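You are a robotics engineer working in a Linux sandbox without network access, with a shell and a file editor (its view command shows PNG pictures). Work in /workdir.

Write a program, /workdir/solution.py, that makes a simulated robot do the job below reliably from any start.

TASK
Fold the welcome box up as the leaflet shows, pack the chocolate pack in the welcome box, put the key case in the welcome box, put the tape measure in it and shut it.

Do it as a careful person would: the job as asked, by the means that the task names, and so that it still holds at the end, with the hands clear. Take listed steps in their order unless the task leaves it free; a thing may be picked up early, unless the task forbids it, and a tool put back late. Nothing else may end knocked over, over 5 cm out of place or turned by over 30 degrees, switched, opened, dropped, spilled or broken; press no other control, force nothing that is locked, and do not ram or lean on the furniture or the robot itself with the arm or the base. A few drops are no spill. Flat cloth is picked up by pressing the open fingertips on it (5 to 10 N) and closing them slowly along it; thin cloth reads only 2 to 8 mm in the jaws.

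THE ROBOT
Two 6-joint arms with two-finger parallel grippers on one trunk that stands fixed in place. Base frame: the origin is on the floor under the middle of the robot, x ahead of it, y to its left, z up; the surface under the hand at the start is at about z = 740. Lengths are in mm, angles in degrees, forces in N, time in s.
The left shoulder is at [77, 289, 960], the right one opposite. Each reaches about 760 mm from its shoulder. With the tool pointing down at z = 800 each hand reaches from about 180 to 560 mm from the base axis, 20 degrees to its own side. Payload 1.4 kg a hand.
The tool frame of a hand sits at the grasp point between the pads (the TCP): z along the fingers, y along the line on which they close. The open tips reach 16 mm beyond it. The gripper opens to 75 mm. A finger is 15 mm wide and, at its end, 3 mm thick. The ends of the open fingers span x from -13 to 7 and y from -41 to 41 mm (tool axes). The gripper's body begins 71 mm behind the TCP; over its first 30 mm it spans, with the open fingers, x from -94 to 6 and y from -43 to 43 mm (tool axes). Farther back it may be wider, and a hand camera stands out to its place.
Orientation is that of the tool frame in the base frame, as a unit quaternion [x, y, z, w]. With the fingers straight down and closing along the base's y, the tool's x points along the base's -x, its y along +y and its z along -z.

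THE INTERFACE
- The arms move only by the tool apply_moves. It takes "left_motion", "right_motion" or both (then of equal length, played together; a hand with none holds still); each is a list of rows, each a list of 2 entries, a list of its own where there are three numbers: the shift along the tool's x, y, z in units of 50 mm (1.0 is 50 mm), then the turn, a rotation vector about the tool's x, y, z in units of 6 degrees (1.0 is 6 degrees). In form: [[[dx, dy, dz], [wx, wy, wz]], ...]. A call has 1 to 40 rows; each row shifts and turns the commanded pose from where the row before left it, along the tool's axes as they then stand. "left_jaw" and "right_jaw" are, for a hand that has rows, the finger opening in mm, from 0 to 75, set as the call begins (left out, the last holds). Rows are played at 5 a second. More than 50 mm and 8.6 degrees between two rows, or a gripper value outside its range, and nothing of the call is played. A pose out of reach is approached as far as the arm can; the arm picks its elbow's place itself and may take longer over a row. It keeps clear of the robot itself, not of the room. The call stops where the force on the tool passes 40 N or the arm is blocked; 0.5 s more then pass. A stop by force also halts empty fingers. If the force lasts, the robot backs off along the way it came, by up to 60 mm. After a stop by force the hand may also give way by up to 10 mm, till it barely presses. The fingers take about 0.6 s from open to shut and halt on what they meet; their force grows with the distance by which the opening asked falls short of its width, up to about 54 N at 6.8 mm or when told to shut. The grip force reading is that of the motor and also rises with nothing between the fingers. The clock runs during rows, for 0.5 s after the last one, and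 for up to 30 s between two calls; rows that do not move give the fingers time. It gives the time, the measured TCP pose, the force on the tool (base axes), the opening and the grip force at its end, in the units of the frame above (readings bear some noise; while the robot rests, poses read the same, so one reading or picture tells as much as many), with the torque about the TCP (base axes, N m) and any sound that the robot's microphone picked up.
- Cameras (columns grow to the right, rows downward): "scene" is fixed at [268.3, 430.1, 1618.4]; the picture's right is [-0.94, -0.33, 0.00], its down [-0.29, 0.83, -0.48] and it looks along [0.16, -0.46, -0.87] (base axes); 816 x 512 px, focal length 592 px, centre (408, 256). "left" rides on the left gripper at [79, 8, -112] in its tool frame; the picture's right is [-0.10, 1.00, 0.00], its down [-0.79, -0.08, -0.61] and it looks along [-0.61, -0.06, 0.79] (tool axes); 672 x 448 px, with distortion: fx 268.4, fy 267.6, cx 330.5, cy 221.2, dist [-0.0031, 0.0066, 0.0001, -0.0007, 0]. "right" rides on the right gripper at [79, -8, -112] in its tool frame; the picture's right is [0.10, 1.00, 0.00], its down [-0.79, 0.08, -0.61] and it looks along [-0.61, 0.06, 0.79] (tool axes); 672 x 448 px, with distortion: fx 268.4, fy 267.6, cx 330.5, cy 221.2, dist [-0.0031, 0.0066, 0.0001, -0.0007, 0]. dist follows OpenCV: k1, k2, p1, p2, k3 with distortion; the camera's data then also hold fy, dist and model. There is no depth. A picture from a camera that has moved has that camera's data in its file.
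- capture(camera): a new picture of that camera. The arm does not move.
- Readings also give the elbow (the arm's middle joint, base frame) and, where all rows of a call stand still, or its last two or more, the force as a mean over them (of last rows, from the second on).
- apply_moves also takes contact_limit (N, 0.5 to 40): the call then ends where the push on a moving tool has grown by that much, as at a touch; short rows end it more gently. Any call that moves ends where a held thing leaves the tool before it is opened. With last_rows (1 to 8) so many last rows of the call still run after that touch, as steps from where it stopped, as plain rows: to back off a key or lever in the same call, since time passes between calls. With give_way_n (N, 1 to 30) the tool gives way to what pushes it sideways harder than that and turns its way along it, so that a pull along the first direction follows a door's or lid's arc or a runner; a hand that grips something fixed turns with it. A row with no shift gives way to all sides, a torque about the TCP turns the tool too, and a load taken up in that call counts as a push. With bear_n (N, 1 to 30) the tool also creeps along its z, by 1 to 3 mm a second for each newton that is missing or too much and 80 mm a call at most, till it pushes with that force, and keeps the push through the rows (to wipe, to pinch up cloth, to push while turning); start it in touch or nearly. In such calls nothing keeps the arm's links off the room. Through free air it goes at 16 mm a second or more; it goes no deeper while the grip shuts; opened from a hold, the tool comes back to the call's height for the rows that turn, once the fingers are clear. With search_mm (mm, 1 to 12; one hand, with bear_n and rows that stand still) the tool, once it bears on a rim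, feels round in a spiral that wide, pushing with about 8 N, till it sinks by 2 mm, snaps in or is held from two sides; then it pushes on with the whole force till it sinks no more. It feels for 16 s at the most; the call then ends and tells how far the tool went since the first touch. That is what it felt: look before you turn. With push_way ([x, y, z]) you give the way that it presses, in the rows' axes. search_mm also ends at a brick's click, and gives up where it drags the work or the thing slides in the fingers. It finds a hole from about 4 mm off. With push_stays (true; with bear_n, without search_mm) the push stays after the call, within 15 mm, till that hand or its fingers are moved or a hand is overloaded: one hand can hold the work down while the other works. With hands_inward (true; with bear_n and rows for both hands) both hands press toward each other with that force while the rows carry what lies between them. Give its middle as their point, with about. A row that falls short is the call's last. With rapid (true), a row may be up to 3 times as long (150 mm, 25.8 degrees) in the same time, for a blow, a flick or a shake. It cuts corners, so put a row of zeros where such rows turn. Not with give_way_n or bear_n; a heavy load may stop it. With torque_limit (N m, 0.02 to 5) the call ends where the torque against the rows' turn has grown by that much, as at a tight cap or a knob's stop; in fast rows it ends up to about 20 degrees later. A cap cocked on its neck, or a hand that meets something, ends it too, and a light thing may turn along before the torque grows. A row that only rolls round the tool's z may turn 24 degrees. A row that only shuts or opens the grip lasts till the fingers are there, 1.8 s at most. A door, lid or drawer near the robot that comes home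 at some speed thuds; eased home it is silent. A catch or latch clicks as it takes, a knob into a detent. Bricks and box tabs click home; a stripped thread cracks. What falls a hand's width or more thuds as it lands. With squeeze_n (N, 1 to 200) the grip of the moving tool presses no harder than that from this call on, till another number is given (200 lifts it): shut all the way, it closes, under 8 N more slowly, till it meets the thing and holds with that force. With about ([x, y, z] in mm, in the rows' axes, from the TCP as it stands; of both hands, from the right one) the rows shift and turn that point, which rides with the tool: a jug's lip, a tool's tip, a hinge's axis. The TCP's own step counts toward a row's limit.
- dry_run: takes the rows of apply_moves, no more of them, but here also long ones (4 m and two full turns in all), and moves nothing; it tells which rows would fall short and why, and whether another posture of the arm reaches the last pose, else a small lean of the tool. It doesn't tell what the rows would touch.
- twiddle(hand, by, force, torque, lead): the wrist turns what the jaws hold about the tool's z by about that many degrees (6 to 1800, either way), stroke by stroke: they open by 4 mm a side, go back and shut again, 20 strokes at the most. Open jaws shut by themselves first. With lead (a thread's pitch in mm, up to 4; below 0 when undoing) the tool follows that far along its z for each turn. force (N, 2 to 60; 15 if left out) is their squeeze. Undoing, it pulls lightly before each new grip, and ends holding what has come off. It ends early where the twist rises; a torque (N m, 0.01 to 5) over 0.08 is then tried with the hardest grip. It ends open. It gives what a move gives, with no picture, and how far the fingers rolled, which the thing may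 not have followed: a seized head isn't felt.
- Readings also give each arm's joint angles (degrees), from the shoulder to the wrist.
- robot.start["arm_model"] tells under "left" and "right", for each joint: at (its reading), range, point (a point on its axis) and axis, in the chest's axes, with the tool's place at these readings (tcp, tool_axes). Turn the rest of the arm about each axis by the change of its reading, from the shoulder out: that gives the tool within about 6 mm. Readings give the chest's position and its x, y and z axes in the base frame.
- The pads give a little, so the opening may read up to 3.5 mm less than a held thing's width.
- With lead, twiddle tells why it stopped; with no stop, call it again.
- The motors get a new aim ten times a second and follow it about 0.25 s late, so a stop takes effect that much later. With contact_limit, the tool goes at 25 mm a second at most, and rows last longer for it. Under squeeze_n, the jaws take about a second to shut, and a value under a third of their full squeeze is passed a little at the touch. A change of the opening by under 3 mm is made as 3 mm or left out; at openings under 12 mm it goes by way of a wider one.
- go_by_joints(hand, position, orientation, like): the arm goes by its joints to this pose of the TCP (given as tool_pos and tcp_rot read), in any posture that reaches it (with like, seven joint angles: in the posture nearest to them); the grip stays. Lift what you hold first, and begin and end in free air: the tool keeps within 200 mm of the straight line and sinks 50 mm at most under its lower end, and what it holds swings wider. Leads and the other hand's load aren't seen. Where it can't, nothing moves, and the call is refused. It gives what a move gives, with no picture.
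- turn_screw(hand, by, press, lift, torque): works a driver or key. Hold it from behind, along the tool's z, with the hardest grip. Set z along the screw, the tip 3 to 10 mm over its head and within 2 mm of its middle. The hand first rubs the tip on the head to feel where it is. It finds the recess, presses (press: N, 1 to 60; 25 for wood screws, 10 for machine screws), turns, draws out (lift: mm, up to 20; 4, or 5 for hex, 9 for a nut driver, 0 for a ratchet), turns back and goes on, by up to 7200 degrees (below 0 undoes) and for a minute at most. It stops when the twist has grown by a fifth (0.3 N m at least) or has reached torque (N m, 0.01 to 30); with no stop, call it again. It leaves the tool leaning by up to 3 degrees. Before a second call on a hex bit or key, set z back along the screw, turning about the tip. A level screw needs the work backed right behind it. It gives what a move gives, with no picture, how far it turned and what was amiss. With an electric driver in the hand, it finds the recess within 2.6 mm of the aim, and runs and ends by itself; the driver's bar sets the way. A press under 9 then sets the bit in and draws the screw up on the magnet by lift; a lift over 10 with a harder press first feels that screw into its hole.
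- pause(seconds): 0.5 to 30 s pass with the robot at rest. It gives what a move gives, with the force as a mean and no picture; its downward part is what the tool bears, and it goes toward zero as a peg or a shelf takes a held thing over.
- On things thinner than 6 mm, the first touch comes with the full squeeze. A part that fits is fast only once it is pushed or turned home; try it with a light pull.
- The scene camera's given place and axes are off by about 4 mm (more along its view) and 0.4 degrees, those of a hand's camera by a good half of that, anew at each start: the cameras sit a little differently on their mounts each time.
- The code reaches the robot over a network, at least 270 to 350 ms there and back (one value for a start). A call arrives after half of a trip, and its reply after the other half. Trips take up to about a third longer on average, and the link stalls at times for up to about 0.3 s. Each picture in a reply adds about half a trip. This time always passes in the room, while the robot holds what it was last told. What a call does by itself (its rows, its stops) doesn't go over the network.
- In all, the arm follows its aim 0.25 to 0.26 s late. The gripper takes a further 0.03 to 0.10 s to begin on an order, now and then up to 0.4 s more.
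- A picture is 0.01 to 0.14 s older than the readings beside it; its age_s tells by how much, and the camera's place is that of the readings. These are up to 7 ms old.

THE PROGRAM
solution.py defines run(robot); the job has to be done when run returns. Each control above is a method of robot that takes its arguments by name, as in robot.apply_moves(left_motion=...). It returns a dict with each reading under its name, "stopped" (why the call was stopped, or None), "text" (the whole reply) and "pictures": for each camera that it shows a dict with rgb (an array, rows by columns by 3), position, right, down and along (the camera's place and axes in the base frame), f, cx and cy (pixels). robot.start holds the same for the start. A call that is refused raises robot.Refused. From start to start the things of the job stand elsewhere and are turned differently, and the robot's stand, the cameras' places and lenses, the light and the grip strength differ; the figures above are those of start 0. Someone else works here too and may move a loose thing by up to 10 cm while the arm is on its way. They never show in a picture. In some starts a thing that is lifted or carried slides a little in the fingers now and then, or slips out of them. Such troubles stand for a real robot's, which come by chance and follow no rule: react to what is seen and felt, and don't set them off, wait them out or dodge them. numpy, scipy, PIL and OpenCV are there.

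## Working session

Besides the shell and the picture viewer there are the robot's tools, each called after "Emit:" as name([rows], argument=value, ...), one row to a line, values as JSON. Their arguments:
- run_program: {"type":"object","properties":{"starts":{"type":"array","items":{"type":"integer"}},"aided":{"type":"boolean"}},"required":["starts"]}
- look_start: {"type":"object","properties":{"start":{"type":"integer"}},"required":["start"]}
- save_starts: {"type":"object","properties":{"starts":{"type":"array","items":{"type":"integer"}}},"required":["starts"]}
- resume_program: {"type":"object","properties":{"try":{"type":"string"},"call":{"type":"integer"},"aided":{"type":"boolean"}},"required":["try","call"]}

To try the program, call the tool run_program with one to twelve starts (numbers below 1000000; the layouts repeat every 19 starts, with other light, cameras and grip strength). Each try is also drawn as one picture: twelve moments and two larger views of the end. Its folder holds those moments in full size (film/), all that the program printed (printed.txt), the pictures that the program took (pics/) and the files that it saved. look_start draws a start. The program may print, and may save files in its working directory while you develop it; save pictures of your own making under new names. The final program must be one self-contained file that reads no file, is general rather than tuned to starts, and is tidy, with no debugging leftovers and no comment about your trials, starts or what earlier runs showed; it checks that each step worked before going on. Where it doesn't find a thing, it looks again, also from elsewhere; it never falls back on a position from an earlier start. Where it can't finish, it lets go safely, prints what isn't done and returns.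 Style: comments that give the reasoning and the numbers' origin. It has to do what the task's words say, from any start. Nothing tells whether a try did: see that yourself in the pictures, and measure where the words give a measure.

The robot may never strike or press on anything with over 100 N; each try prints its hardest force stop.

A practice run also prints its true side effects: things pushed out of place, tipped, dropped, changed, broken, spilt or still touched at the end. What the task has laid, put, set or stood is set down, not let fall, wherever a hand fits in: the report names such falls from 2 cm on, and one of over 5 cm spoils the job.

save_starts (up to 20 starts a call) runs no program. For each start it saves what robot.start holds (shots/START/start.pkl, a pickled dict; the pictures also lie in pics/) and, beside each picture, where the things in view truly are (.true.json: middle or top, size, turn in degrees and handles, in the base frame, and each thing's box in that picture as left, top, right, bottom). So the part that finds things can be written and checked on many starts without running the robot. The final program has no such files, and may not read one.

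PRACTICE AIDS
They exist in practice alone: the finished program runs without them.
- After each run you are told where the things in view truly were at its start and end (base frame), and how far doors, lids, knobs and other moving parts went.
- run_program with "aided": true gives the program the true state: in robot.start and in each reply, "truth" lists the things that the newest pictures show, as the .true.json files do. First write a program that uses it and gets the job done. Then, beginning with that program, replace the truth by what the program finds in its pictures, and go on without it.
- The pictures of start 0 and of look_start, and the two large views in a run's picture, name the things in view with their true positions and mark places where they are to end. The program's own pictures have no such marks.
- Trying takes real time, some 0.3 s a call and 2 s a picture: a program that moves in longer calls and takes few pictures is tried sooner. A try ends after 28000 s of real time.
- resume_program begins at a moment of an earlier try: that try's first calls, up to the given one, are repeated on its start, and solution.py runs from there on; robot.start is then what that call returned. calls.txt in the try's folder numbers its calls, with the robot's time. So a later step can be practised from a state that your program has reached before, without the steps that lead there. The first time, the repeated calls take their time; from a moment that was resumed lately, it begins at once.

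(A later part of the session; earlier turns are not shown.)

Emit:
run_program(starts=[2027,2033,2034,2035,2036,2037])

```text
start 2027: the program ran to its end; ended at 1017 s after 471 calls; force stops 1, the hardest at 40 N; side effects: none; picture: runs/117_start2027/film.png
truly, at the start (base frame, mm): welcome box middle [375.0, -6.0, 741.0], turned -123.0 degrees; chocolate pack middle [323.0, -543.0, 748.0], turned -45.0 degrees; welcome box inside top [379.0, -8.0, 743.0], turned -123.0 degrees; key case middle [352.0, 263.0, 748.0], turned -52.0 degrees; tape measure middle [503.0, 276.0, 748.0], turned -90.0 degrees; welcome box front wall middle [297.0, 45.0, 741.0], turned to 0.0 degrees (shut 90.0, open 0.0); welcome box left front ear middle [367.0, 150.0, 741.0], turned to -0.0 degrees (shut 90.0, open 0.0); welcome box left outer wall middle [451.0, 110.0, 741.0], turned to -0.0 degrees (shut 90.0, open 0.0); welcome box right wall top middle [280.0, -154.0, 741.0], turned to 0.0 degrees (shut 90.0, open 0.0); welcome box right outer wall middle [300.0, -122.0, 741.0], turned to -0.0 degrees (shut 90.0, open 0.0); welcome box right inner wall middle [259.0, -185.0, 741.0], turned to 0.0 degrees (shut 90.0, open 0.0); welcome box left wall top middle [471.0, 141.0, 741.0], turned to 0.0 degrees (shut 90.0, open 0.0); welcome box right back ear middle [384.0, -162.0, 741.0], turned to 0.0 degrees (shut 90.0, open 0.0); welcome box right front ear middle [229.0, -62.0, 741.0], turned to -0.0 degrees (shut 90.0, open 0.0); welcome box left inner wall middle [491.0, 173.0, 741.0], turned to 0.0 degrees (shut 90.0, open 0.0); welcome box left back ear middle [522.0, 50.0, 741.0], turned to 0.0 degrees (shut 90.0, open 0.0)
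truly, at the end (base frame, mm): welcome box middle [401.0, 2.0, 741.0], turned -92.0 degrees; welcome box right wall top middle [398.0, -98.0, 810.0], turned to 91.6 degrees (shut 90.0, open 0.0); welcome box left wall top middle [403.0, 102.0, 811.0], turned to 90.2 degrees (shut 90.0, open 0.0); welcome box right outer wall middle [398.0, -101.0, 776.0], turned to 89.6 degrees (shut 90.0, open 0.0); welcome box left outer wall middle [403.0, 106.0, 776.0], turned to 89.6 degrees (shut 90.0, open 0.0); welcome box right lid wing middle [399.0, -88.0, 783.0], turned to 94.6 degrees (shut 90.0, open 0.0); welcome box left inner wall middle [403.0, 99.0, 777.0], turned to 89.2 degrees (shut 90.0, open 0.0); welcome box right inner wall middle [398.0, -94.0, 776.0], turned to 87.9 degrees (shut 90.0, open 0.0); welcome box lid middle [401.0, 2.0, 808.0], turned to 91.5 degrees (shut 90.0, open 0.0); welcome box front wall middle [341.0, 4.0, 776.0], turned to 89.4 degrees (shut 90.0, open 0.0); welcome box tuck flap middle [344.0, 4.0, 775.0], turned to 88.1 degrees (shut 90.0, open 0.0); welcome box back wall middle [459.0, 1.0, 776.0], turned to 90.8 degrees (shut 90.0, open 0.0)
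truly, parts that move: welcome box front wall turns from 90 (shut) to 0 (open) degrees: 0 at the start, 0 to 144.9 on the way, 89.4 at the end; welcome box left front ear turns from 90 (shut) to 0 (open) degrees: -0 at the start, -23.2 to 155.2 on the way, 89.5 at the end; welcome box left outer wall turns from 90 (shut) to 0 (open) degrees: -0 at the start, -0 to 90.4 on the way, 89.6 at the end; welcome box right wall top turns from 90 (shut) to 0 (open) degrees: 0 at the start, 0 to 99.6 on the way, 91.6 at the end; welcome box right outer wall turns from 90 (shut) to 0 (open) degrees: -0 at the start, -0 to 90.4 on the way, 89.6 at the end; welcome box right inner wall turns from 90 (shut) to 0 (open) degrees: 0 at the start, -7.1 to 99.4 on the way, 87.9 at the end; welcome box left wall top turns from 90 (shut) to 0 (open) degrees: 0 at the start, 0 to 98.6 on the way, 90.2 at the end; welcome box right back ear turns from 90 (shut) to 0 (open) degrees: 0 at the start, -25.5 to 142 on the way, 89.5 at the end
The box is folded, packed and shut.

start 2033: the program ran to its end; ended at 995 s after 466 calls; force stops 1, the hardest at 40 N; side effects: none; picture: runs/117_start2033/film.png
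truly, at the start (base frame, mm): welcome box middle [377.0, -37.0, 741.0], turned -113.0 degrees; chocolate pack middle [398.0, -338.0, 748.0], turned -22.0 degrees; welcome box inside top [381.0, -38.0, 743.0], turned -113.0 degrees; key case middle [340.0, 260.0, 748.0], turned -136.0 degrees; tape measure middle [578.0, 116.0, 748.0], turned 88.0 degrees; welcome box left front ear middle [341.0, 116.0, 741.0], turned to -0.0 degrees (shut 90.0, open 0.0); welcome box right outer wall middle [324.0, -164.0, 741.0], turned to -0.0 degrees (shut 90.0, open 0.0); welcome box right wall top middle [309.0, -199.0, 741.0], turned to 0.0 degrees (shut 90.0, open 0.0); welcome box right front ear middle [243.0, -117.0, 741.0], turned to -0.0 degrees (shut 90.0, open 0.0); welcome box right inner wall middle [294.0, -233.0, 741.0], turned to 0.0 degrees (shut 90.0, open 0.0); welcome box left outer wall middle [431.0, 90.0, 741.0], turned to -0.0 degrees (shut 90.0, open 0.0); welcome box left wall top middle [445.0, 125.0, 741.0], turned to 0.0 degrees (shut 90.0, open 0.0); welcome box front wall middle [291.0, 0.0, 741.0], turned to 0.0 degrees (shut 90.0, open 0.0); welcome box left inner wall middle [460.0, 160.0, 741.0], turned to 0.0 degrees (shut 90.0, open 0.0); welcome box right back ear middle [413.0, -189.0, 741.0], turned to 0.0 degrees (shut 90.0, open 0.0); welcome box back wall middle [464.0, -73.0, 741.0], turned to -0.0 degrees (shut 90.0, open 0.0)
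truly, at the end (base frame, mm): welcome box middle [422.0, 9.0, 741.0], turned -95.0 degrees; welcome box right wall top middle [414.0, -90.0, 811.0], turned to 90.1 degrees (shut 90.0, open 0.0); welcome box left wall top middle [430.0, 109.0, 810.0], turned to 90.9 degrees (shut 90.0, open 0.0); welcome box right outer wall middle [414.0, -94.0, 776.0], turned to 89.6 degrees (shut 90.0, open 0.0); welcome box right lid wing middle [416.0, -80.0, 783.0], turned to 95.0 degrees (shut 90.0, open 0.0); welcome box right inner wall middle [414.0, -87.0, 777.0], turned to 89.4 degrees (shut 90.0, open 0.0); welcome box left outer wall middle [430.0, 113.0, 776.0], turned to 89.6 degrees (shut 90.0, open 0.0); welcome box left inner wall middle [429.0, 106.0, 776.0], turned to 88.5 degrees (shut 90.0, open 0.0); welcome box lid middle [422.0, 9.0, 808.0], turned to 91.5 degrees (shut 90.0, open 0.0); welcome box front wall middle [363.0, 14.0, 776.0], turned to 89.4 degrees (shut 90.0, open 0.0); welcome box tuck flap middle [366.0, 14.0, 775.0], turned to 88.1 degrees (shut 90.0, open 0.0); welcome box back wall middle [480.0, 5.0, 776.0], turned to 90.8 degrees (shut 90.0, open 0.0)
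truly, parts that move: welcome box left front ear turns from 90 (shut) to 0 (open) degrees: -0 at the start, -19.2 to 148 on the way, 89.5 at the end; welcome box right outer wall turns from 90 (shut) to 0 (open) degrees: -0 at the start, -0 to 90.4 on the way, 89.6 at the end; welcome box right wall top turns from 90 (shut) to 0 (open) degrees: 0 at the start, 0 to 99.7 on the way, 90.1 at the end; welcome box right front ear turns from 90 (shut) to 0 (open) degrees: -0 at the start, -19.2 to 149.7 on the way, 89.5 at the end; welcome box right inner wall turns from 90 (shut) to 0 (open) degrees: 0 at the start, -5.8 to 107.4 on the way, 89.4 at the end; welcome box left outer wall turns from 90 (shut) to 0 (open) degrees: -0 at the start, -0 to 90.4 on the way, 89.6 at the end; welcome box left wall top turns from 90 (shut) to 0 (open) degrees: 0 at the start, 0 to 91.3 on the way, 90.9 at the end; welcome box front wall turns from 90 (shut) to 0 (open) degrees: 0 at the start, 0 to 143.4 on the way, 89.4 at the end
The box is folded, packed and shut.

start 2034: the program ran to its end; ended at 982 s after 454 calls; force stops 0; side effects: none; picture: runs/117_start2034/film.png
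truly, at the start (base frame, mm): welcome box middle [394.0, -95.0, 741.0], turned -72.0 degrees; chocolate pack middle [463.0, -464.0, 748.0], turned -21.0 degrees; welcome box inside top [398.0, -94.0, 743.0], turned -72.0 degrees; key case middle [566.0, 205.0, 748.0], turned 32.0 degrees; tape measure middle [651.0, 312.0, 748.0], turned -134.0 degrees; welcome box front wall middle [306.0, -125.0, 741.0], turned to 0.0 degrees (shut 90.0, open 0.0); welcome box right front ear middle [347.0, -244.0, 741.0], turned to -0.0 degrees (shut 90.0, open 0.0); welcome box right outer wall middle [438.0, -226.0, 741.0], turned to -0.0 degrees (shut 90.0, open 0.0); welcome box left front ear middle [267.0, -5.0, 741.0], turned to -0.0 degrees (shut 90.0, open 0.0); welcome box right wall top middle [450.0, -262.0, 741.0], turned to 0.0 degrees (shut 90.0, open 0.0); welcome box left outer wall middle [350.0, 36.0, 741.0], turned to -0.0 degrees (shut 90.0, open 0.0); welcome box back wall middle [483.0, -66.0, 741.0], turned to -0.0 degrees (shut 90.0, open 0.0); welcome box right inner wall middle [461.0, -298.0, 741.0], turned to 0.0 degrees (shut 90.0, open 0.0); welcome box right back ear middle [521.0, -186.0, 741.0], turned to 0.0 degrees (shut 90.0, open 0.0); welcome box left wall top middle [338.0, 71.0, 741.0], turned to 0.0 degrees (shut 90.0, open 0.0); welcome box left back ear middle [442.0, 54.0, 741.0], turned to 0.0 degrees (shut 90.0, open 0.0)
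truly, at the end (base frame, mm): welcome box right wall top middle [390.0, -88.0, 811.0], turned to 89.0 degrees (shut 90.0, open 0.0); welcome box left wall top middle [403.0, 112.0, 811.0], turned to 90.1 degrees (shut 90.0, open 0.0); welcome box right outer wall middle [390.0, -91.0, 776.0], turned to 89.6 degrees (shut 90.0, open 0.0); welcome box right lid wing middle [392.0, -77.0, 783.0], turned to 94.7 degrees (shut 90.0, open 0.0); welcome box right inner wall middle [390.0, -84.0, 777.0], turned to 90.4 degrees (shut 90.0, open 0.0); welcome box left outer wall middle [403.0, 116.0, 776.0], turned to 89.6 degrees (shut 90.0, open 0.0); welcome box left inner wall middle [403.0, 109.0, 777.0], turned to 89.3 degrees (shut 90.0, open 0.0); welcome box lid middle [397.0, 12.0, 808.0], turned to 91.5 degrees (shut 90.0, open 0.0); welcome box front wall middle [337.0, 16.0, 776.0], turned to 89.4 degrees (shut 90.0, open 0.0); welcome box tuck flap middle [340.0, 16.0, 775.0], turned to 88.1 degrees (shut 90.0, open 0.0); welcome box back wall middle [455.0, 9.0, 776.0], turned to 90.8 degrees (shut 90.0, open 0.0)
truly, parts that move: welcome box front wall turns from 90 (shut) to 0 (open) degrees: 0 at the start, 0 to 142 on the way, 89.4 at the end; welcome box right front ear turns from 90 (shut) to 0 (open) degrees: -0 at the start, -14.7 to 148.1 on the way, 89.5 at the end; welcome box right outer wall turns from 90 (shut) to 0 (open) degrees: -0 at the start, -0 to 90.4 on the way, 89.6 at the end; welcome box left front ear turns from 90 (shut) to 0 (open) degrees: -0 at the start, -14.7 to 147.8 on the way, 89.5 at the end; welcome box right wall top turns from 90 (shut) to 0 (open) degrees: 0 at the start, 0 to 99.7 on the way, 89 at the end; welcome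 box left outer wall turns from 90 (shut) to 0 (open) degrees: -0 at the start, -1.7 to 90.3 on the way, 89.6 at the end; welcome box back wall turns from 90 (shut) to 0 (open) degrees: -0 at the start, -0 to 143.7 on the way, 90.8 at the end; welcome box right inner wall turns from 90 (shut) to 0 (open) degrees: 0 at the start, -7 to 110.1 on the way, 90.4 at the end
The box is folded, packed and shut.

start 2035: the program ran to its end; ended at 1033 s after 467 calls; force stops 1, the hardest at 40 N; side effects: none; picture: runs/117_start2035/film.png
truly, at the start (base frame, mm): welcome box middle [370.0, 42.0, 741.0], turned -98.0 degrees; chocolate pack middle [313.0, -299.0, 748.0], turned 97.0 degrees; welcome box inside top [373.0, 42.0, 743.0], turned -98.0 degrees; key case middle [379.0, 376.0, 748.0], turned -167.0 degrees; tape measure middle [575.0, 325.0, 748.0], turned -155.0 degrees; welcome box right front ear middle [261.0, -70.0, 741.0], turned to -0.0 degrees (shut 90.0, open 0.0); welcome box left front ear middle [296.0, 180.0, 741.0], turned to -0.0 degrees (shut 90.0, open 0.0); welcome box right outer wall middle [350.0, -95.0, 741.0], turned to -0.0 degrees (shut 90.0, open 0.0); welcome box right wall top middle [345.0, -132.0, 741.0], turned to 0.0 degrees (shut 90.0, open 0.0); welcome box right inner wall middle [340.0, -169.0, 741.0], turned to 0.0 degrees (shut 90.0, open 0.0); welcome box left outer wall middle [389.0, 179.0, 741.0], turned to -0.0 degrees (shut 90.0, open 0.0); welcome box front wall middle [277.0, 55.0, 741.0], turned to 0.0 degrees (shut 90.0, open 0.0); welcome box left wall top middle [394.0, 216.0, 741.0], turned to 0.0 degrees (shut 90.0, open 0.0); welcome box left inner wall middle [399.0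, 253.0, 741.0], turned to 0.0 degrees (shut 90.0, open 0.0); welcome box right back ear middle [443.0, -96.0, 741.0], turned to 0.0 degrees (shut 90.0, open 0.0); welcome box left back ear middle [478.0, 155.0, 741.0], turned to 0.0 degrees (shut 90.0, open 0.0)
truly, at the end (base frame, mm): welcome box middle [404.0, 13.0, 741.0], turned -95.0 degrees; welcome box right wall top middle [395.0, -87.0, 810.0], turned to 91.2 degrees (shut 90.0, open 0.0); welcome box left wall top middle [412.0, 113.0, 810.0], turned to 90.4 degrees (shut 90.0, open 0.0); welcome box right outer wall middle [395.0, -90.0, 776.0], turned to 89.6 degrees (shut 90.0, open 0.0); welcome box right lid wing middle [397.0, -77.0, 783.0], turned to 94.5 degrees (shut 90.0, open 0.0); welcome box right inner wall middle [395.0, -83.0, 776.0], turned to 88.2 degrees (shut 90.0, open 0.0); welcome box left outer wall middle [413.0, 116.0, 776.0], turned to 89.6 degrees (shut 90.0, open 0.0); welcome box left inner wall middle [412.0, 109.0, 776.0], turned to 89.0 degrees (shut 90.0, open 0.0); welcome box lid middle [404.0, 13.0, 808.0], turned to 91.5 degrees (shut 90.0, open 0.0); welcome box front wall middle [344.0, 18.0, 776.0], turned to 89.4 degrees (shut 90.0, open 0.0); welcome box tuck flap middle [348.0, 18.0, 775.0], turned to 88.1 degrees (shut 90.0, open 0.0); welcome box back wall middle [462.0, 8.0, 776.0], turned to 90.8 degrees (shut 90.0, open 0.0)
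truly, parts that move: welcome box right front ear turns from 90 (shut) to 0 (open) degrees: -0 at the start, -27.8 to 154.4 on the way, 89.5 at the end; welcome box left front ear turns from 90 (shut) to 0 (open) degrees: -0 at the start, -27.8 to 147.9 on the way, 89.5 at the end; welcome box right outer wall turns from 90 (shut) to 0 (open) degrees: -0 at the start, -0 to 90.4 on the way, 89.6 at the end; welcome box right wall top turns from 90 (shut) to 0 (open) degrees: 0 at the start, 0 to 99.6 on the way, 91.2 at the end; welcome box right inner wall turns from 90 (shut) to 0 (open) degrees: 0 at the start, -6.4 to 106.2 on the way, 88.2 at the end; welcome box left outer wall turns from 90 (shut) to 0 (open) degrees: -0 at the start, -0 to 90.4 on the way, 89.6 at the end; welcome box front wall turns from 90 (shut) to 0 (open) degrees: 0 at the start, 0 to 146.5 on the way, 89.4 at the end; welcome box left wall top turns from 90 (shut) to 0 (open) degrees: 0 at the start, 0 to 95.2 on the way, 90.4 at the end
packing the chocolate pack: stopped in row 2 (right hand): the held thing left the tool; the commanded pose is now the measured one; looking again
The box is folded, packed and shut.

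start 2036: the program ran to its end; ended at 1037 s after 485 calls; force stops 3, the hardest at 84 N; side effects: none; picture: runs/117_start2036/film.png
truly, at the start (base frame, mm): welcome box middle [471.0, -100.0, 741.0], turned -112.0 degrees; chocolate pack middle [559.0, -461.0, 748.0], turned 159.0 degrees; welcome box inside top [475.0, -101.0, 743.0], turned -112.0 degrees; key case middle [399.0, 314.0, 748.0], turned -151.0 degrees; tape measure middle [472.0, 198.0, 748.0], turned -135.0 degrees; welcome box right front ear middle [338.0, -182.0, 741.0], turned to -0.0 degrees (shut 90.0, open 0.0); welcome box right outer wall middle [418.0, -227.0, 741.0], turned to -0.0 degrees (shut 90.0, open 0.0); welcome box right wall top middle [404.0, -262.0, 741.0], turned to -0.0 degrees (shut 90.0, open 0.0); welcome box right inner wall middle [390.0, -297.0, 741.0], turned to -0.0 degrees (shut 90.0, open 0.0); welcome box front wall middle [385.0, -64.0, 741.0], turned to 0.0 degrees (shut 90.0, open 0.0); welcome box left front ear middle [434.0, 52.0, 741.0], turned to -0.0 degrees (shut 90.0, open 0.0); welcome box right back ear middle [508.0, -252.0, 741.0], turned to -0.0 degrees (shut 90.0, open 0.0); welcome box back wall middle [558.0, -136.0, 741.0], turned to -0.0 degrees (shut 90.0, open 0.0); welcome box left outer wall middle [524.0, 28.0, 741.0], turned to -0.0 degrees (shut 90.0, open 0.0); welcome box left wall top middle [538.0, 63.0, 741.0], turned to -0.0 degrees (shut 90.0, open 0.0); welcome box left inner wall middle [552.0, 97.0, 741.0], turned to 0.0 degrees (shut 90.0, open 0.0)
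truly, at the end (base frame, mm): welcome box middle [392.0, 19.0, 741.0], turned -90.0 degrees; welcome box left wall top middle [392.0, 119.0, 811.0], turned to 89.8 degrees (shut 90.0, open 0.0); welcome box right wall top middle [392.0, -81.0, 811.0], turned to 89.9 degrees (shut 90.0, open 0.0); welcome box left outer wall middle [392.0, 123.0, 776.0], turned to 89.6 degrees (shut 90.0, open 0.0); welcome box right outer wall middle [392.0, -84.0, 776.0], turned to 89.6 degrees (shut 90.0, open 0.0); welcome box right lid wing middle [393.0, -71.0, 783.0], turned to 94.1 degrees (shut 90.0, open 0.0); welcome box left inner wall middle [392.0, 115.0, 777.0], turned to 89.6 degrees (shut 90.0, open 0.0); welcome box right inner wall middle [392.0, -77.0, 777.0], turned to 89.5 degrees (shut 90.0, open 0.0); welcome box lid middle [393.0, 19.0, 808.0], turned to 91.5 degrees (shut 90.0, open 0.0); welcome box front wall middle [333.0, 19.0, 776.0], turned to 89.4 degrees (shut 90.0, open 0.0); welcome box tuck flap middle [336.0, 19.0, 775.0], turned to 88.1 degrees (shut 90.0, open 0.0); welcome box back wall middle [450.0, 19.0, 776.0], turned to 90.8 degrees (shut 90.0, open 0.0)
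truly, parts that move: welcome box right front ear turns from 90 (shut) to 0 (open) degrees: -0 at the start, -17.7 to 154.4 on the way, 89.5 at the end; welcome box right outer wall turns from 90 (shut) to 0 (open) degrees: -0 at the start, -0.5 to 90.4 on the way, 89.6 at the end; welcome box right wall top turns from 90 (shut) to 0 (open) degrees: -0 at the start, -0 to 99.6 on the way, 89.9 at the end; welcome box right inner wall turns from 90 (shut) to 0 (open) degrees: -0 at the start, -6.9 to 111.3 on the way, 89.5 at the end; welcome box front wall turns from 90 (shut) to 0 (open) degrees: 0 at the start, 0 to 142.9 on the way, 89.4 at the end; welcome box left front ear turns from 90 (shut) to 0 (open) degrees: -0 at the start, -17.7 to 150 on the way, 89.5 at the end; welcome box right back ear turns from 90 (shut) to 0 (open) degrees: -0 at the start, -27.8 to 148.3 on the way, 89.5 at the end; welcome box back wall turns from 90 (shut) to 0 (open) degrees: -0 at the start, -0 to 146.5 on the way, 90.8 at the end
The box is folded, packed and shut.

start 2037: the program ran to its end; ended at 1054 s after 470 calls; force stops 1, the hardest at 40 N; side effects: none; picture: runs/117_start2037/film.png
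truly, at the start (base frame, mm): welcome box middle [330.0, 35.0, 741.0], turned -86.0 degrees; chocolate pack middle [320.0, -344.0, 748.0], turned 159.0 degrees; welcome box inside top [334.0, 35.0, 743.0], turned -86.0 degrees; key case middle [581.0, 429.0, 748.0], turned -20.0 degrees; tape measure middle [587.0, 267.0, 748.0], turned -148.0 degrees; welcome box left inner wall middle [315.0, 247.0, 741.0], turned to 0.0 degrees (shut 90.0, open 0.0); welcome box left wall top middle [317.0, 210.0, 741.0], turned to 0.0 degrees (shut 90.0, open 0.0); welcome box left outer wall middle [320.0, 172.0, 741.0], turned to -0.0 degrees (shut 90.0, open 0.0); welcome box right front ear middle [247.0, -98.0, 741.0], turned to -0.0 degrees (shut 90.0, open 0.0); welcome box left back ear middle [413.0, 167.0, 741.0], turned to 0.0 degrees (shut 90.0, open 0.0); welcome box front wall middle [237.0, 28.0, 741.0], turned to -0.0 degrees (shut 90.0, open 0.0); welcome box right outer wall middle [340.0, -103.0, 741.0], turned to -0.0 degrees (shut 90.0, open 0.0); welcome box right wall top middle [343.0, -141.0, 741.0], turned to 0.0 degrees (shut 90.0, open 0.0); welcome box left front ear middle [229.0, 154.0, 741.0], turned to -0.0 degrees (shut 90.0, open 0.0); welcome box right inner wall middle [345.0, -178.0, 741.0], turned to 0.0 degrees (shut 90.0, open 0.0); welcome box right back ear middle [431.0, -85.0, 741.0], turned to 0.0 degrees (shut 90.0, open 0.0)
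truly, at the end (base frame, mm): welcome box middle [382.0, 11.0, 741.0], turned -88.0 degrees; welcome box left wall top middle [378.0, 111.0, 810.0], turned to 90.8 degrees (shut 90.0, open 0.0); welcome box right wall top middle [385.0, -89.0, 811.0], turned to 90.1 degrees (shut 90.0, open 0.0); welcome box left outer wall middle [378.0, 115.0, 776.0], turned to 89.6 degrees (shut 90.0, open 0.0); welcome box left inner wall middle [378.0, 107.0, 776.0], turned to 88.6 degrees (shut 90.0, open 0.0); welcome box right outer wall middle [385.0, -92.0, 776.0], turned to 89.6 degrees (shut 90.0, open 0.0); welcome box right lid wing middle [386.0, -79.0, 783.0], turned to 93.8 degrees (shut 90.0, open 0.0); welcome box right inner wall middle [385.0, -85.0, 777.0], turned to 89.3 degrees (shut 90.0, open 0.0); welcome box lid middle [382.0, 11.0, 808.0], turned to 91.5 degrees (shut 90.0, open 0.0); welcome box front wall middle [322.0, 9.0, 776.0], turned to 89.4 degrees (shut 90.0, open 0.0); welcome box back wall middle [440.0, 13.0, 776.0], turned to 90.8 degrees (shut 90.0, open 0.0)
truly, parts that move: welcome box left inner wall turns from 90 (shut) to 0 (open) degrees: 0 at the start, -5.7 to 109.7 on the way, 88.6 at the end; welcome box left wall top turns from 90 (shut) to 0 (open) degrees: 0 at the start, 0 to 97.2 on the way, 90.8 at the end; welcome box left outer wall turns from 90 (shut) to 0 (open) degrees: -0 at the start, -0.5 to 90.5 on the way, 89.6 at the end; welcome box right front ear turns from 90 (shut) to 0 (open) degrees: -0 at the start, -17 to 154.6 on the way, 89.5 at the end; welcome box left back ear turns from 90 (shut) to 0 (open) degrees: 0 at the start, -29.5 to 150.5 on the way, 89.5 at the end; welcome box front wall turns from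 90 (shut) to 0 (open) degrees: -0 at the start, -0 to 142.6 on the way, 89.4 at the end; welcome box right outer wall turns from 90 (shut) to 0 (open) degrees: -0 at the start, -0 to 90.4 on the way, 89.6 at the end; welcome box right wall top turns from 90 (shut) to 0 (open) degrees: 0 at the start, 0 to 99.6 on the way, 90.1 at the end
The box is folded, packed and shut.
```

```bash
cd /workdir; ls runs/117_start2036 | head; cat runs/117_start2036/printed.txt; head -5 runs/117_start2036/calls.txt | cut -c1-300; grep -n -i "stop" runs/117_start2036/calls.txt | cut -c1-400
```

```text
calls.txt
film
film.png
pics
printed.txt
solution.py
The box is folded, packed and shut.
1 0.9 s go_by_joints
2 1.9 s go_by_joints
3 5.2 s apply_moves
4 5.5 s capture
5 10.2 s apply_moves
```

```bash
cd /workdir; cat dev/p/80_walls.py
```

```text
# ---------------------------------------------------------------- the walls

# Folded card keeps about 0.58 of the greatest angle at which it was held, once it has been held for three times its
# creep time of 4 s. So a wall that is to stand upright has to be bent almost flat and kept there.
SET_TIME = 12.0


def crosswise(rig):
    """The planes across the back and the front crease while the box stands turned, each worked by the hand on its side."""
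    behind = "left" if place_of(rig.belief.box())[2] > 0 else "right"
    return Across(rig, behind, (1, 0)), Across(rig, OTHER[behind], (-1, 0), -24)


def overbend(rig, plane, stations, moment, pitch):
    """Push the front or back wall over with shut fingertips, let it take its set and ease it back."""
    hand = plane.hand
    poses, pushes = plane.arc(HALF_DEPTH, stations, moment, pitch)
    rig.move({hand: poses}, 100, push={hand: pushes})
    state(rig, 'over')  # dev
    # From 135 degrees on the ears' roots wedge against the side flaps; another 4 N take the wall to about 145.
    rig.move({}, push={hand: pushes[-1] + 4 * unit(pushes[-1])})
    state(rig, 'firmer')  # dev
    rig.wait(SET_TIME)
    state(rig, 'held')  # dev
    poses, pushes = plane.arc(HALF_DEPTH, [stations[-1], (120, 55, 42), (66, 55, 30)], 0, pitch)
    rig.move({hand: poses}, 120, push={hand: pushes})


def fold_back(rig):
    """Fold the back wall up: first by the lid's far end, then right over with the fingertips."""
    back, front = crosswise(rig)
    far, near = back.hand, front.hand
    holder = Across(rig, near, (-1, 0))
    rig.travel({near: holder.at(14, 60, 45)}, jaws={near: 0})
    rig.move({near: holder.at(14, 12, 45)})
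    rig.hold_down(near, holder.at(14, 1, 45, outer=3), 20)
    if rig.angles["back"] < 38:
        radius, angle = take_flap(rig, back, HALF_DEPTH, WALL + LID + TUCK, "tuck", 8, 29)
        rig.angles["back"] = 48
        swing_flap(rig, back, HALF_DEPTH, radius, [angle, 35, 60, 88, 96], 340)
        state(rig, 'swung')  # dev
        rig.wait(7)
        swing_flap(rig, back, HALF_DEPTH, radius, [96, 88, 60, 56])
        rig.move({}, jaws={far: 30}, wait=2)
        rig.move({far: back.polar(HALF_DEPTH, radius + 55, 54, 54, 12)})
    begin = max(30, rig.angles["back"] - 20)
    rig.travel({far: [back.at(315, 150, 42, 10), back.at(270, 55, 28, 10)]}, jaws={far: 0})
    rig.move({far: back.arc(HALF_DEPTH, [(begin - 1, 55, 28), (begin, 55, 28)], 0, 10)[0]}, 140)
    state(rig, 'behind')  # dev
    rig.angles.update(back=85, lid=-3)
    stations = [(55, 55, 28), (80, 55, 32), (100, 55, 42), (135, 55, 52), (158, 53, 58)]
    overbend(rig, back, [(begin, 55, 28)] + [s for s in stations if s[0] > begin], 340, 10)
    rig.let_up()
    rig.move({far: [back.at(170, 70, 34, 10), back.at(240, 130, 50, 10)],
              near: [holder.at(30, 25, 45), holder.at(120, 120, 55)]}, 160)
    rig.belief.box_moved(5, 3)


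def fold_front(rig):
    """Fold the front wall up. It is too short to be lifted by its edge, so the blank is tipped back by its lid first."""
    back, front = crosswise(rig)
    far, near = back.hand, front.hand
    holder = Across(rig, far, (1, 0), -24)
    rig.travel({near: [front.at(165, 50, 32), front.at(150, 5, 30)]}, jaws={near: 0})
    if rig.angles["front"] < 20:
        radius, angle = take_flap(rig, back, HALF_DEPTH, WALL + LID + TUCK, "tuck", 8, 29)
        swing_flap(rig, back, HALF_DEPTH, radius, [angle, angle - 28])
        state(rig, 'tipped')  # dev
        begin = 14
        rig.move({near: front.at(114, 4, 30)}, 80)
        swing_flap(rig, back, HALF_DEPTH, radius, [angle - 28, angle - 4])
        rig.move({}, jaws={far: 30}, wait=2)
        rig.move({far: rig.eased(far, back.polar(HALF_DEPTH, radius + 50, angle - 4, angle - 4, 12))})
        state(rig, 'let go')  # dev
    else:
        begin = rig.angles["front"] - 12
        rig.move({near: front.arc(HALF_DEPTH, [(begin - 1, 55, 30), (begin, 55, 30)], 0)[0]}, 80)
        rig.travel({far: rig.eased(far, holder.at(170, 275, 70, 10))})
    inward = [rig.eased(far, T) for T in (holder.at(25, 275, 80, 10), holder.at(10, 140, 86, 5))] + [holder.at(14, 12, 84, 5)]
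    rig.move({far: inward}, 160, jaws={far: 0})
    rig.hold_down(far, holder.at(16, 1, 83, 5), 22)
    state(rig, 'hold')  # dev
    rig.angles["front"] = 85
    stations = [(40, 55, 30), (75, 55, 32), (100, 55, 40), (158, 55, 42)]
    overbend(rig, front, [(begin, 55, 30)] + [s for s in stations if s[0] > begin], 240, 0)
    rig.let_up()
    rig.move({near: [front.at(135, 60, 40), front.at(170, 120, 65)]}, 160)
    rig.move({far: inward[::-1] + [rig.eased(far, holder.at(200, 275, 75, 10))]}, 160)
    rig.belief.box_moved(4, 2)


def fold_ears(rig, hand):
    """Fold in the ears on one side that stand out, while the other hand holds the floor down."""
    other = OTHER[hand]

    def holder(v, z):
        return rig.belief.box() @ pose([5, 0, z], turn([0, -12, 0])) @ sided(other, (0, v, 0), -90, 20)

    def behind_ear(wall, angle, pitch, elevation, radius=38.0):
        """The tips 5 mm behind the ear, low on it so that the hand passes under the lid's wing; and the push there."""
        P = panel_poses({wall: rig.angles[wall], f"left {wall} ear": angle})[f"left {wall} ear"]
        up = HALF_DEPTH + np.interp(angle, [90, 130], [18, 13])
        point = carry(P, [up if wall == "back" else -up, 100 + radius, CARD / 2 - 5])
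        push = (box_vector(rig, hand, 2.2 * P[:3, 2]) - 0.5 * UP) * (angle > 0)
        return rig.eased(hand, inbox(rig, hand, point, 0, pitch, elevation), 1.5), push

    rig.travel({other: holder(25, 110)}, jaws={other: 0})
    rig.move({other: holder(25, 12)}, 140)
    rig.hold_down(other, holder(25, 3), 18)
    rig.travel({hand: inbox(rig, hand, (0, 225, 70), 0, 5, 45)}, jaws={hand: 0})
    for wall, way in (("back", 1), ("front", -1)):
        name = f"{hand} {wall} ear"
        if rig.angles[name] >= EAR_IN:
            continue
        angles = [min(rig.angles[name], 0) - 22, -10, 10, 30, 50, 70, 90, 110, 130, 150 if way > 0 else 143]
        # Behind the back ear the hand has to lean forward as it comes round, to stay off the back wall.
        leans = [(np.interp(a, [30, 90, 150], [0, 20, 32]), np.interp(a, [30, 150], [38, 32])) if way > 0 else (0, 42)
                 for a in angles]
        poses, pushes = zip(*[behind_ear(wall, a, *lean) for a, lean in zip(angles, leans)])
        behind = abs(carry(inv(rig.belief.box()) @ poses[0], TIP)[0]) + 12
        around = [rig.eased(hand, inbox(rig, hand, point, 0, 0, 40), 1.5)
                  for point in ((85 * way, 205, 45), (behind * way, 172, 22))]
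        rig.move({hand: around + [poses[0]]}, 160)
        rig.angles[name] = 92
        rig.move({hand: list(poses[1:])}, 120, push={hand: pushes[1:]})
        state(rig, 'ear', [hand])  # dev
        rig.wait(8)
        path = [*poses[-2:4:-1], behind_ear(wall, 60, *leans[5], 70)[0], inbox(rig, hand, (0, 205, 55), 0, 8, 42)]
        rig.move({hand: path}, 160, push={hand: np.zeros((len(path), 3))})
    rig.let_up()
    rig.move({other: [holder(25, 20), holder(25, 120)]}, 160)
    rig.move({hand: inbox(rig, hand, (-20, 230, 120), -20, 10, 65)}, 160)
    rig.belief.box_moved(4, 2)


def square_walls(rig, hand):
    """Folding the ears leaves both walls leaning out, and the ears then stand too high for the side walls to roll over.

    One hand sets the front wall upright and keeps it so; the other brings the back wall forward by the lid's wing."""
    other = OTHER[hand]
    front, back, lid = (rig.angles[name] for name in ("front", "back", "lid"))
    wing = rig.angles[hand + " wing"] + 8
    rig.travel({other: on_front(rig, other, front, 110), hand: on_wing(rig, hand, wing, lid, back, 90, 70)},
               jaws={other: 36, hand: 50})
    rig.move({other: on_front(rig, other, front), hand: on_wing(rig, hand, wing, lid, back)}, 80)
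    rig.move({}, jaws=dict.fromkeys(HANDS, 0), wait=4)
    state(rig, 'pinch %.1f %.1f' % (rig.width('left'), rig.width('right')))  # dev
    if min(rig.width(h) for h in HANDS) < 1:
        raise Snag("the fingers missed the front wall or the wing")
    rig.angles.update(front=85, back=85, lid=lid + 2)
    rig.move({other: on_front(rig, other, 91)}, 60, push={other: -5 * UP})
    rig.move({hand: [on_wing(rig, hand, wing, *angles) for angles in np.linspace([lid, back], [lid + 5, 93], 4)[1:]]}, 80)
    state(rig, 'upright')  # dev
    rig.wait(2)
    rig.move({other: on_front(rig, other, 87), hand: on_wing(rig, hand, wing, lid + 3, 87)}, 60, push={other: np.zeros(3)})
    rig.move({}, jaws=dict.fromkeys(HANDS, 30), wait=2)
    rig.move({other: on_front(rig, other, 87, 110), hand: on_wing(rig, hand, wing, lid + 3, 87, 90, 70)})
    rig.belief.box_moved(4, 2)


def rolled(rig, hand):
    return rig.angles[hand + " top"] + rig.angles[hand + " inner"]


def roll_side(rig, hand):
    """Fold the outer side wall up and roll its inner wall over the ears."""
    plane = Across(rig, hand, (0, SIDE[hand]), -4)

    def behind_inner(outer, roll, opening=70.0, off=3.0):
        """The inner finger just behind the inner wall, which is rolled by `roll` from the outer one; and the wall's normal.

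        The hand leans more and more to the front, to stay off the lid's wing and the other hand."""
        P = panel_poses({"left outer": outer, "left top": roll / 2, "left inner": roll / 2})["left inner"]
        point = carry(P, [0, 227, CARD / 2 - off])
        elevation = np.interp(outer + roll, [50, 70, 100, 145, 175, 205, 220], [36, 38, 49, 55, 73, 88, 90])
        pitch = np.interp(outer + roll, [50, 145, 210, 240], [22, 30, 37, 44])
        return plane.at(*point[1:], elevation, pitch, -opening / 2), plane.force(*P[1:3, 2])

    outer, roll = rig.angles[hand + " outer"], rolled(rig, hand)
    if outer < 35 and roll < 45:
        radius, angle = take_flap(rig, plane, HALF_WIDTH, SIDE_FLAP, hand + " inner", 7, 18)
        rig.angles[hand + " outer"], outer, roll = 47, 47, 6
        swing_flap(rig, plane, HALF_WIDTH, radius, [angle, 35, 60, 88], 200)
        state(rig, 'swung', [hand])  # dev
        rig.wait(5)
        swing_flap(rig, plane, HALF_WIDTH, radius, [88, 60, 56])
        rig.move({}, jaws={hand: 30}, wait=1)
        rig.move({hand: plane.polar(HALF_WIDTH, 170, 56, 56, 12)})
    rig.angles.update({hand + " outer": 52, hand + " top": 45, hand + " inner": 40})
    if roll < 45:
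        # The inner finger raises the flap and rolls it over.
        entry = behind_inner(outer - 7, roll)[0]
        rig.travel({hand: rig.eased(hand, entry @ pose([0, 0, -55]))}, jaws={hand: 70})
        rig.move({hand: entry})
        state(rig, 'behind', [hand])  # dev
        for stations, force in ((((55, 12), (68, 18), (80, 22), (87, 30)), 1.5), (((86, 45), (86, 60), (86, 75)), 3)):
            poses, normals = zip(*[behind_inner(max(o, outer), max(r, roll + 5)) for o, r in stations])
            rig.move({hand: list(poses)}, 80, push={hand: force * np.array(normals)})
            state(rig, 'roll', [hand])  # dev
    else:
        # A flap that has sprung back half rolled would only roll further, so the outer finger raises it. Pictures hardly
        # tell how far it has sprung back, so the finger starts below the 50 degrees at which it comes to rest.
        angles = np.linspace(min(outer, 50) - 14, 90, 6)
        poses = [plane.at(HALF_WIDTH + 55 * cosd(a) + 3 * sind(a), 55 * sind(a), 34, 22, 35) for a in angles]
        rig.travel({hand: rig.eased(hand, poses[0] @ pose([0, 0, -55]))}, jaws={hand: 70})
        rig.move({hand: poses}, 80, push={hand: plane.force(-2.5, 0)})
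        state(rig, 'raised', [hand])  # dev
    # The outer finger ends up behind the outer wall and keeps it upright.
    for roll, opening, u in ((90, 60, 0), (105, 57, 6), (120, 53, 15), (135, 45, 26), (150, 35, 38)):
        rig.move({hand: pose(box_vector(rig, hand, (u, 0, 0))) @ behind_inner(89, roll, opening)[0]}, 60,
                 jaws={hand: opening}, push={hand: plane.force(-1, -2.5)})
        state(rig, 'roll %d' % roll, [hand])  # dev
        if rig.tip(hand)[2] > carry(rig.goal[hand], TIP)[2] + 12:
            raise Snag("the inner wall is caught on an ear")
    rig.angles.update({hand + " outer": 90, hand + " top": 86, hand + " inner": 94})


def floor_holder(rig, hand, z):
    """Shut fingertips over the floor at the hand's own end of the box, leaning to the front, away from the lid."""
    return inbox(rig, hand, (-5, 57, z), 0, 25, 82)


def fold_side(rig, hand):
    """Roll one side wall over and lock it, while the other hand holds the floor down."""
    other, rig.rolling = OTHER[hand], hand
    rig.travel({other: floor_holder(rig, other, 110)}, jaws={other: 0})
    rig.move({other: floor_holder(rig, other, 15)}, 140)
    rig.hold_down(other, floor_holder(rig, other, 5), 18)
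    if rig.clicks[hand]:      # one tab is home already and keeps the wall rolled
        rig.travel({hand: astride(rig, hand, 94, 105)}, jaws={hand: 40})
        rig.move({hand: astride(rig, hand, 92, 36)}, 80)
    else:
        roll_side(rig, hand)
    lock_side(rig, hand)
    rig.let_up()
    rig.move({other: [floor_holder(rig, other, z) for z in (30, 120)]}, 140)
    rig.belief.box_moved(4, 2)


def astride(rig, hand, v, z):
    """The jaws astride the side wall and leaning along it, so that the palm can press on its top."""
    return inbox(rig, hand, (34, v, z), 0, 45)


def lock_side(rig, hand):
    """Seat the inner wall's two tabs in the floor.

    They scrape over the floor to their slots as the jaws close on the doubled wall, which is 9.3 mm thick. A hard squeeze
    would then hold the inner wall up, so the jaws are only just closed to that width while the palm presses on the wall's
    top. It takes up to 24 N there to bring the tabs right home."""
    rig.move({hand: astride(rig, hand, 92, 28)}, 60, jaws={hand: 28}, push={hand: np.zeros(3), OTHER[hand]: -12 * UP})
    rig.bearing[hand] = PALM
    for v, opening in ((95, 22), (98, 17), (99, 13)):
        rig.move({hand: astride(rig, hand, v, 24)}, 60, jaws={hand: opening}, wait=1)
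    for opening, newtons in ((9, 14), (8.5, 10), (9, 18), (8, 22), (9.5, 14)):
        rig.move({hand: astride(rig, hand, 99, 21)}, push={hand: np.zeros(3)})
        rig.move({}, jaws={hand: opening}, wait=7)
        rig.move({hand: astride(rig, hand, 99, 18)}, push={hand: -newtons * UP}, wait=2)
        state(rig, 'squeezed %d %.1f %.0f' % (newtons, rig.width(hand), rig.reply[hand + '_grip_force']), [hand])  # dev
        rig.move({}, jaws={hand: 14}, wait=2)
        if not rig.locked(hand):      # a tab that has stopped just short of its slot is nudged on under the press
            rig.move({}, jaws={hand: 9}, wait=7)
            state(rig, 'nudged %.1f %.0f' % (rig.width(hand), rig.reply[hand + '_grip_force']), [hand])  # dev
            rig.move({}, jaws={hand: 14}, wait=2)
        if rig.locked(hand):
            break
    rig.move({hand: astride(rig, hand, 99, 18)}, push={hand: -26 * UP}, wait=3)
    state(rig, 'pressed', [hand])  # dev
    for opening in (9, 16):
        rig.move({}, jaws={hand: opening}, wait=4)
    state(rig, 'pressed', [hand])  # dev
    rig.move({}, push={hand: np.zeros(3)})
    rig.bearing[hand] = TIP
    rig.move({hand: [astride(rig, hand, 100, 45), inbox(rig, hand, (10, 105, 110), 0, 30)]}, 100)
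```

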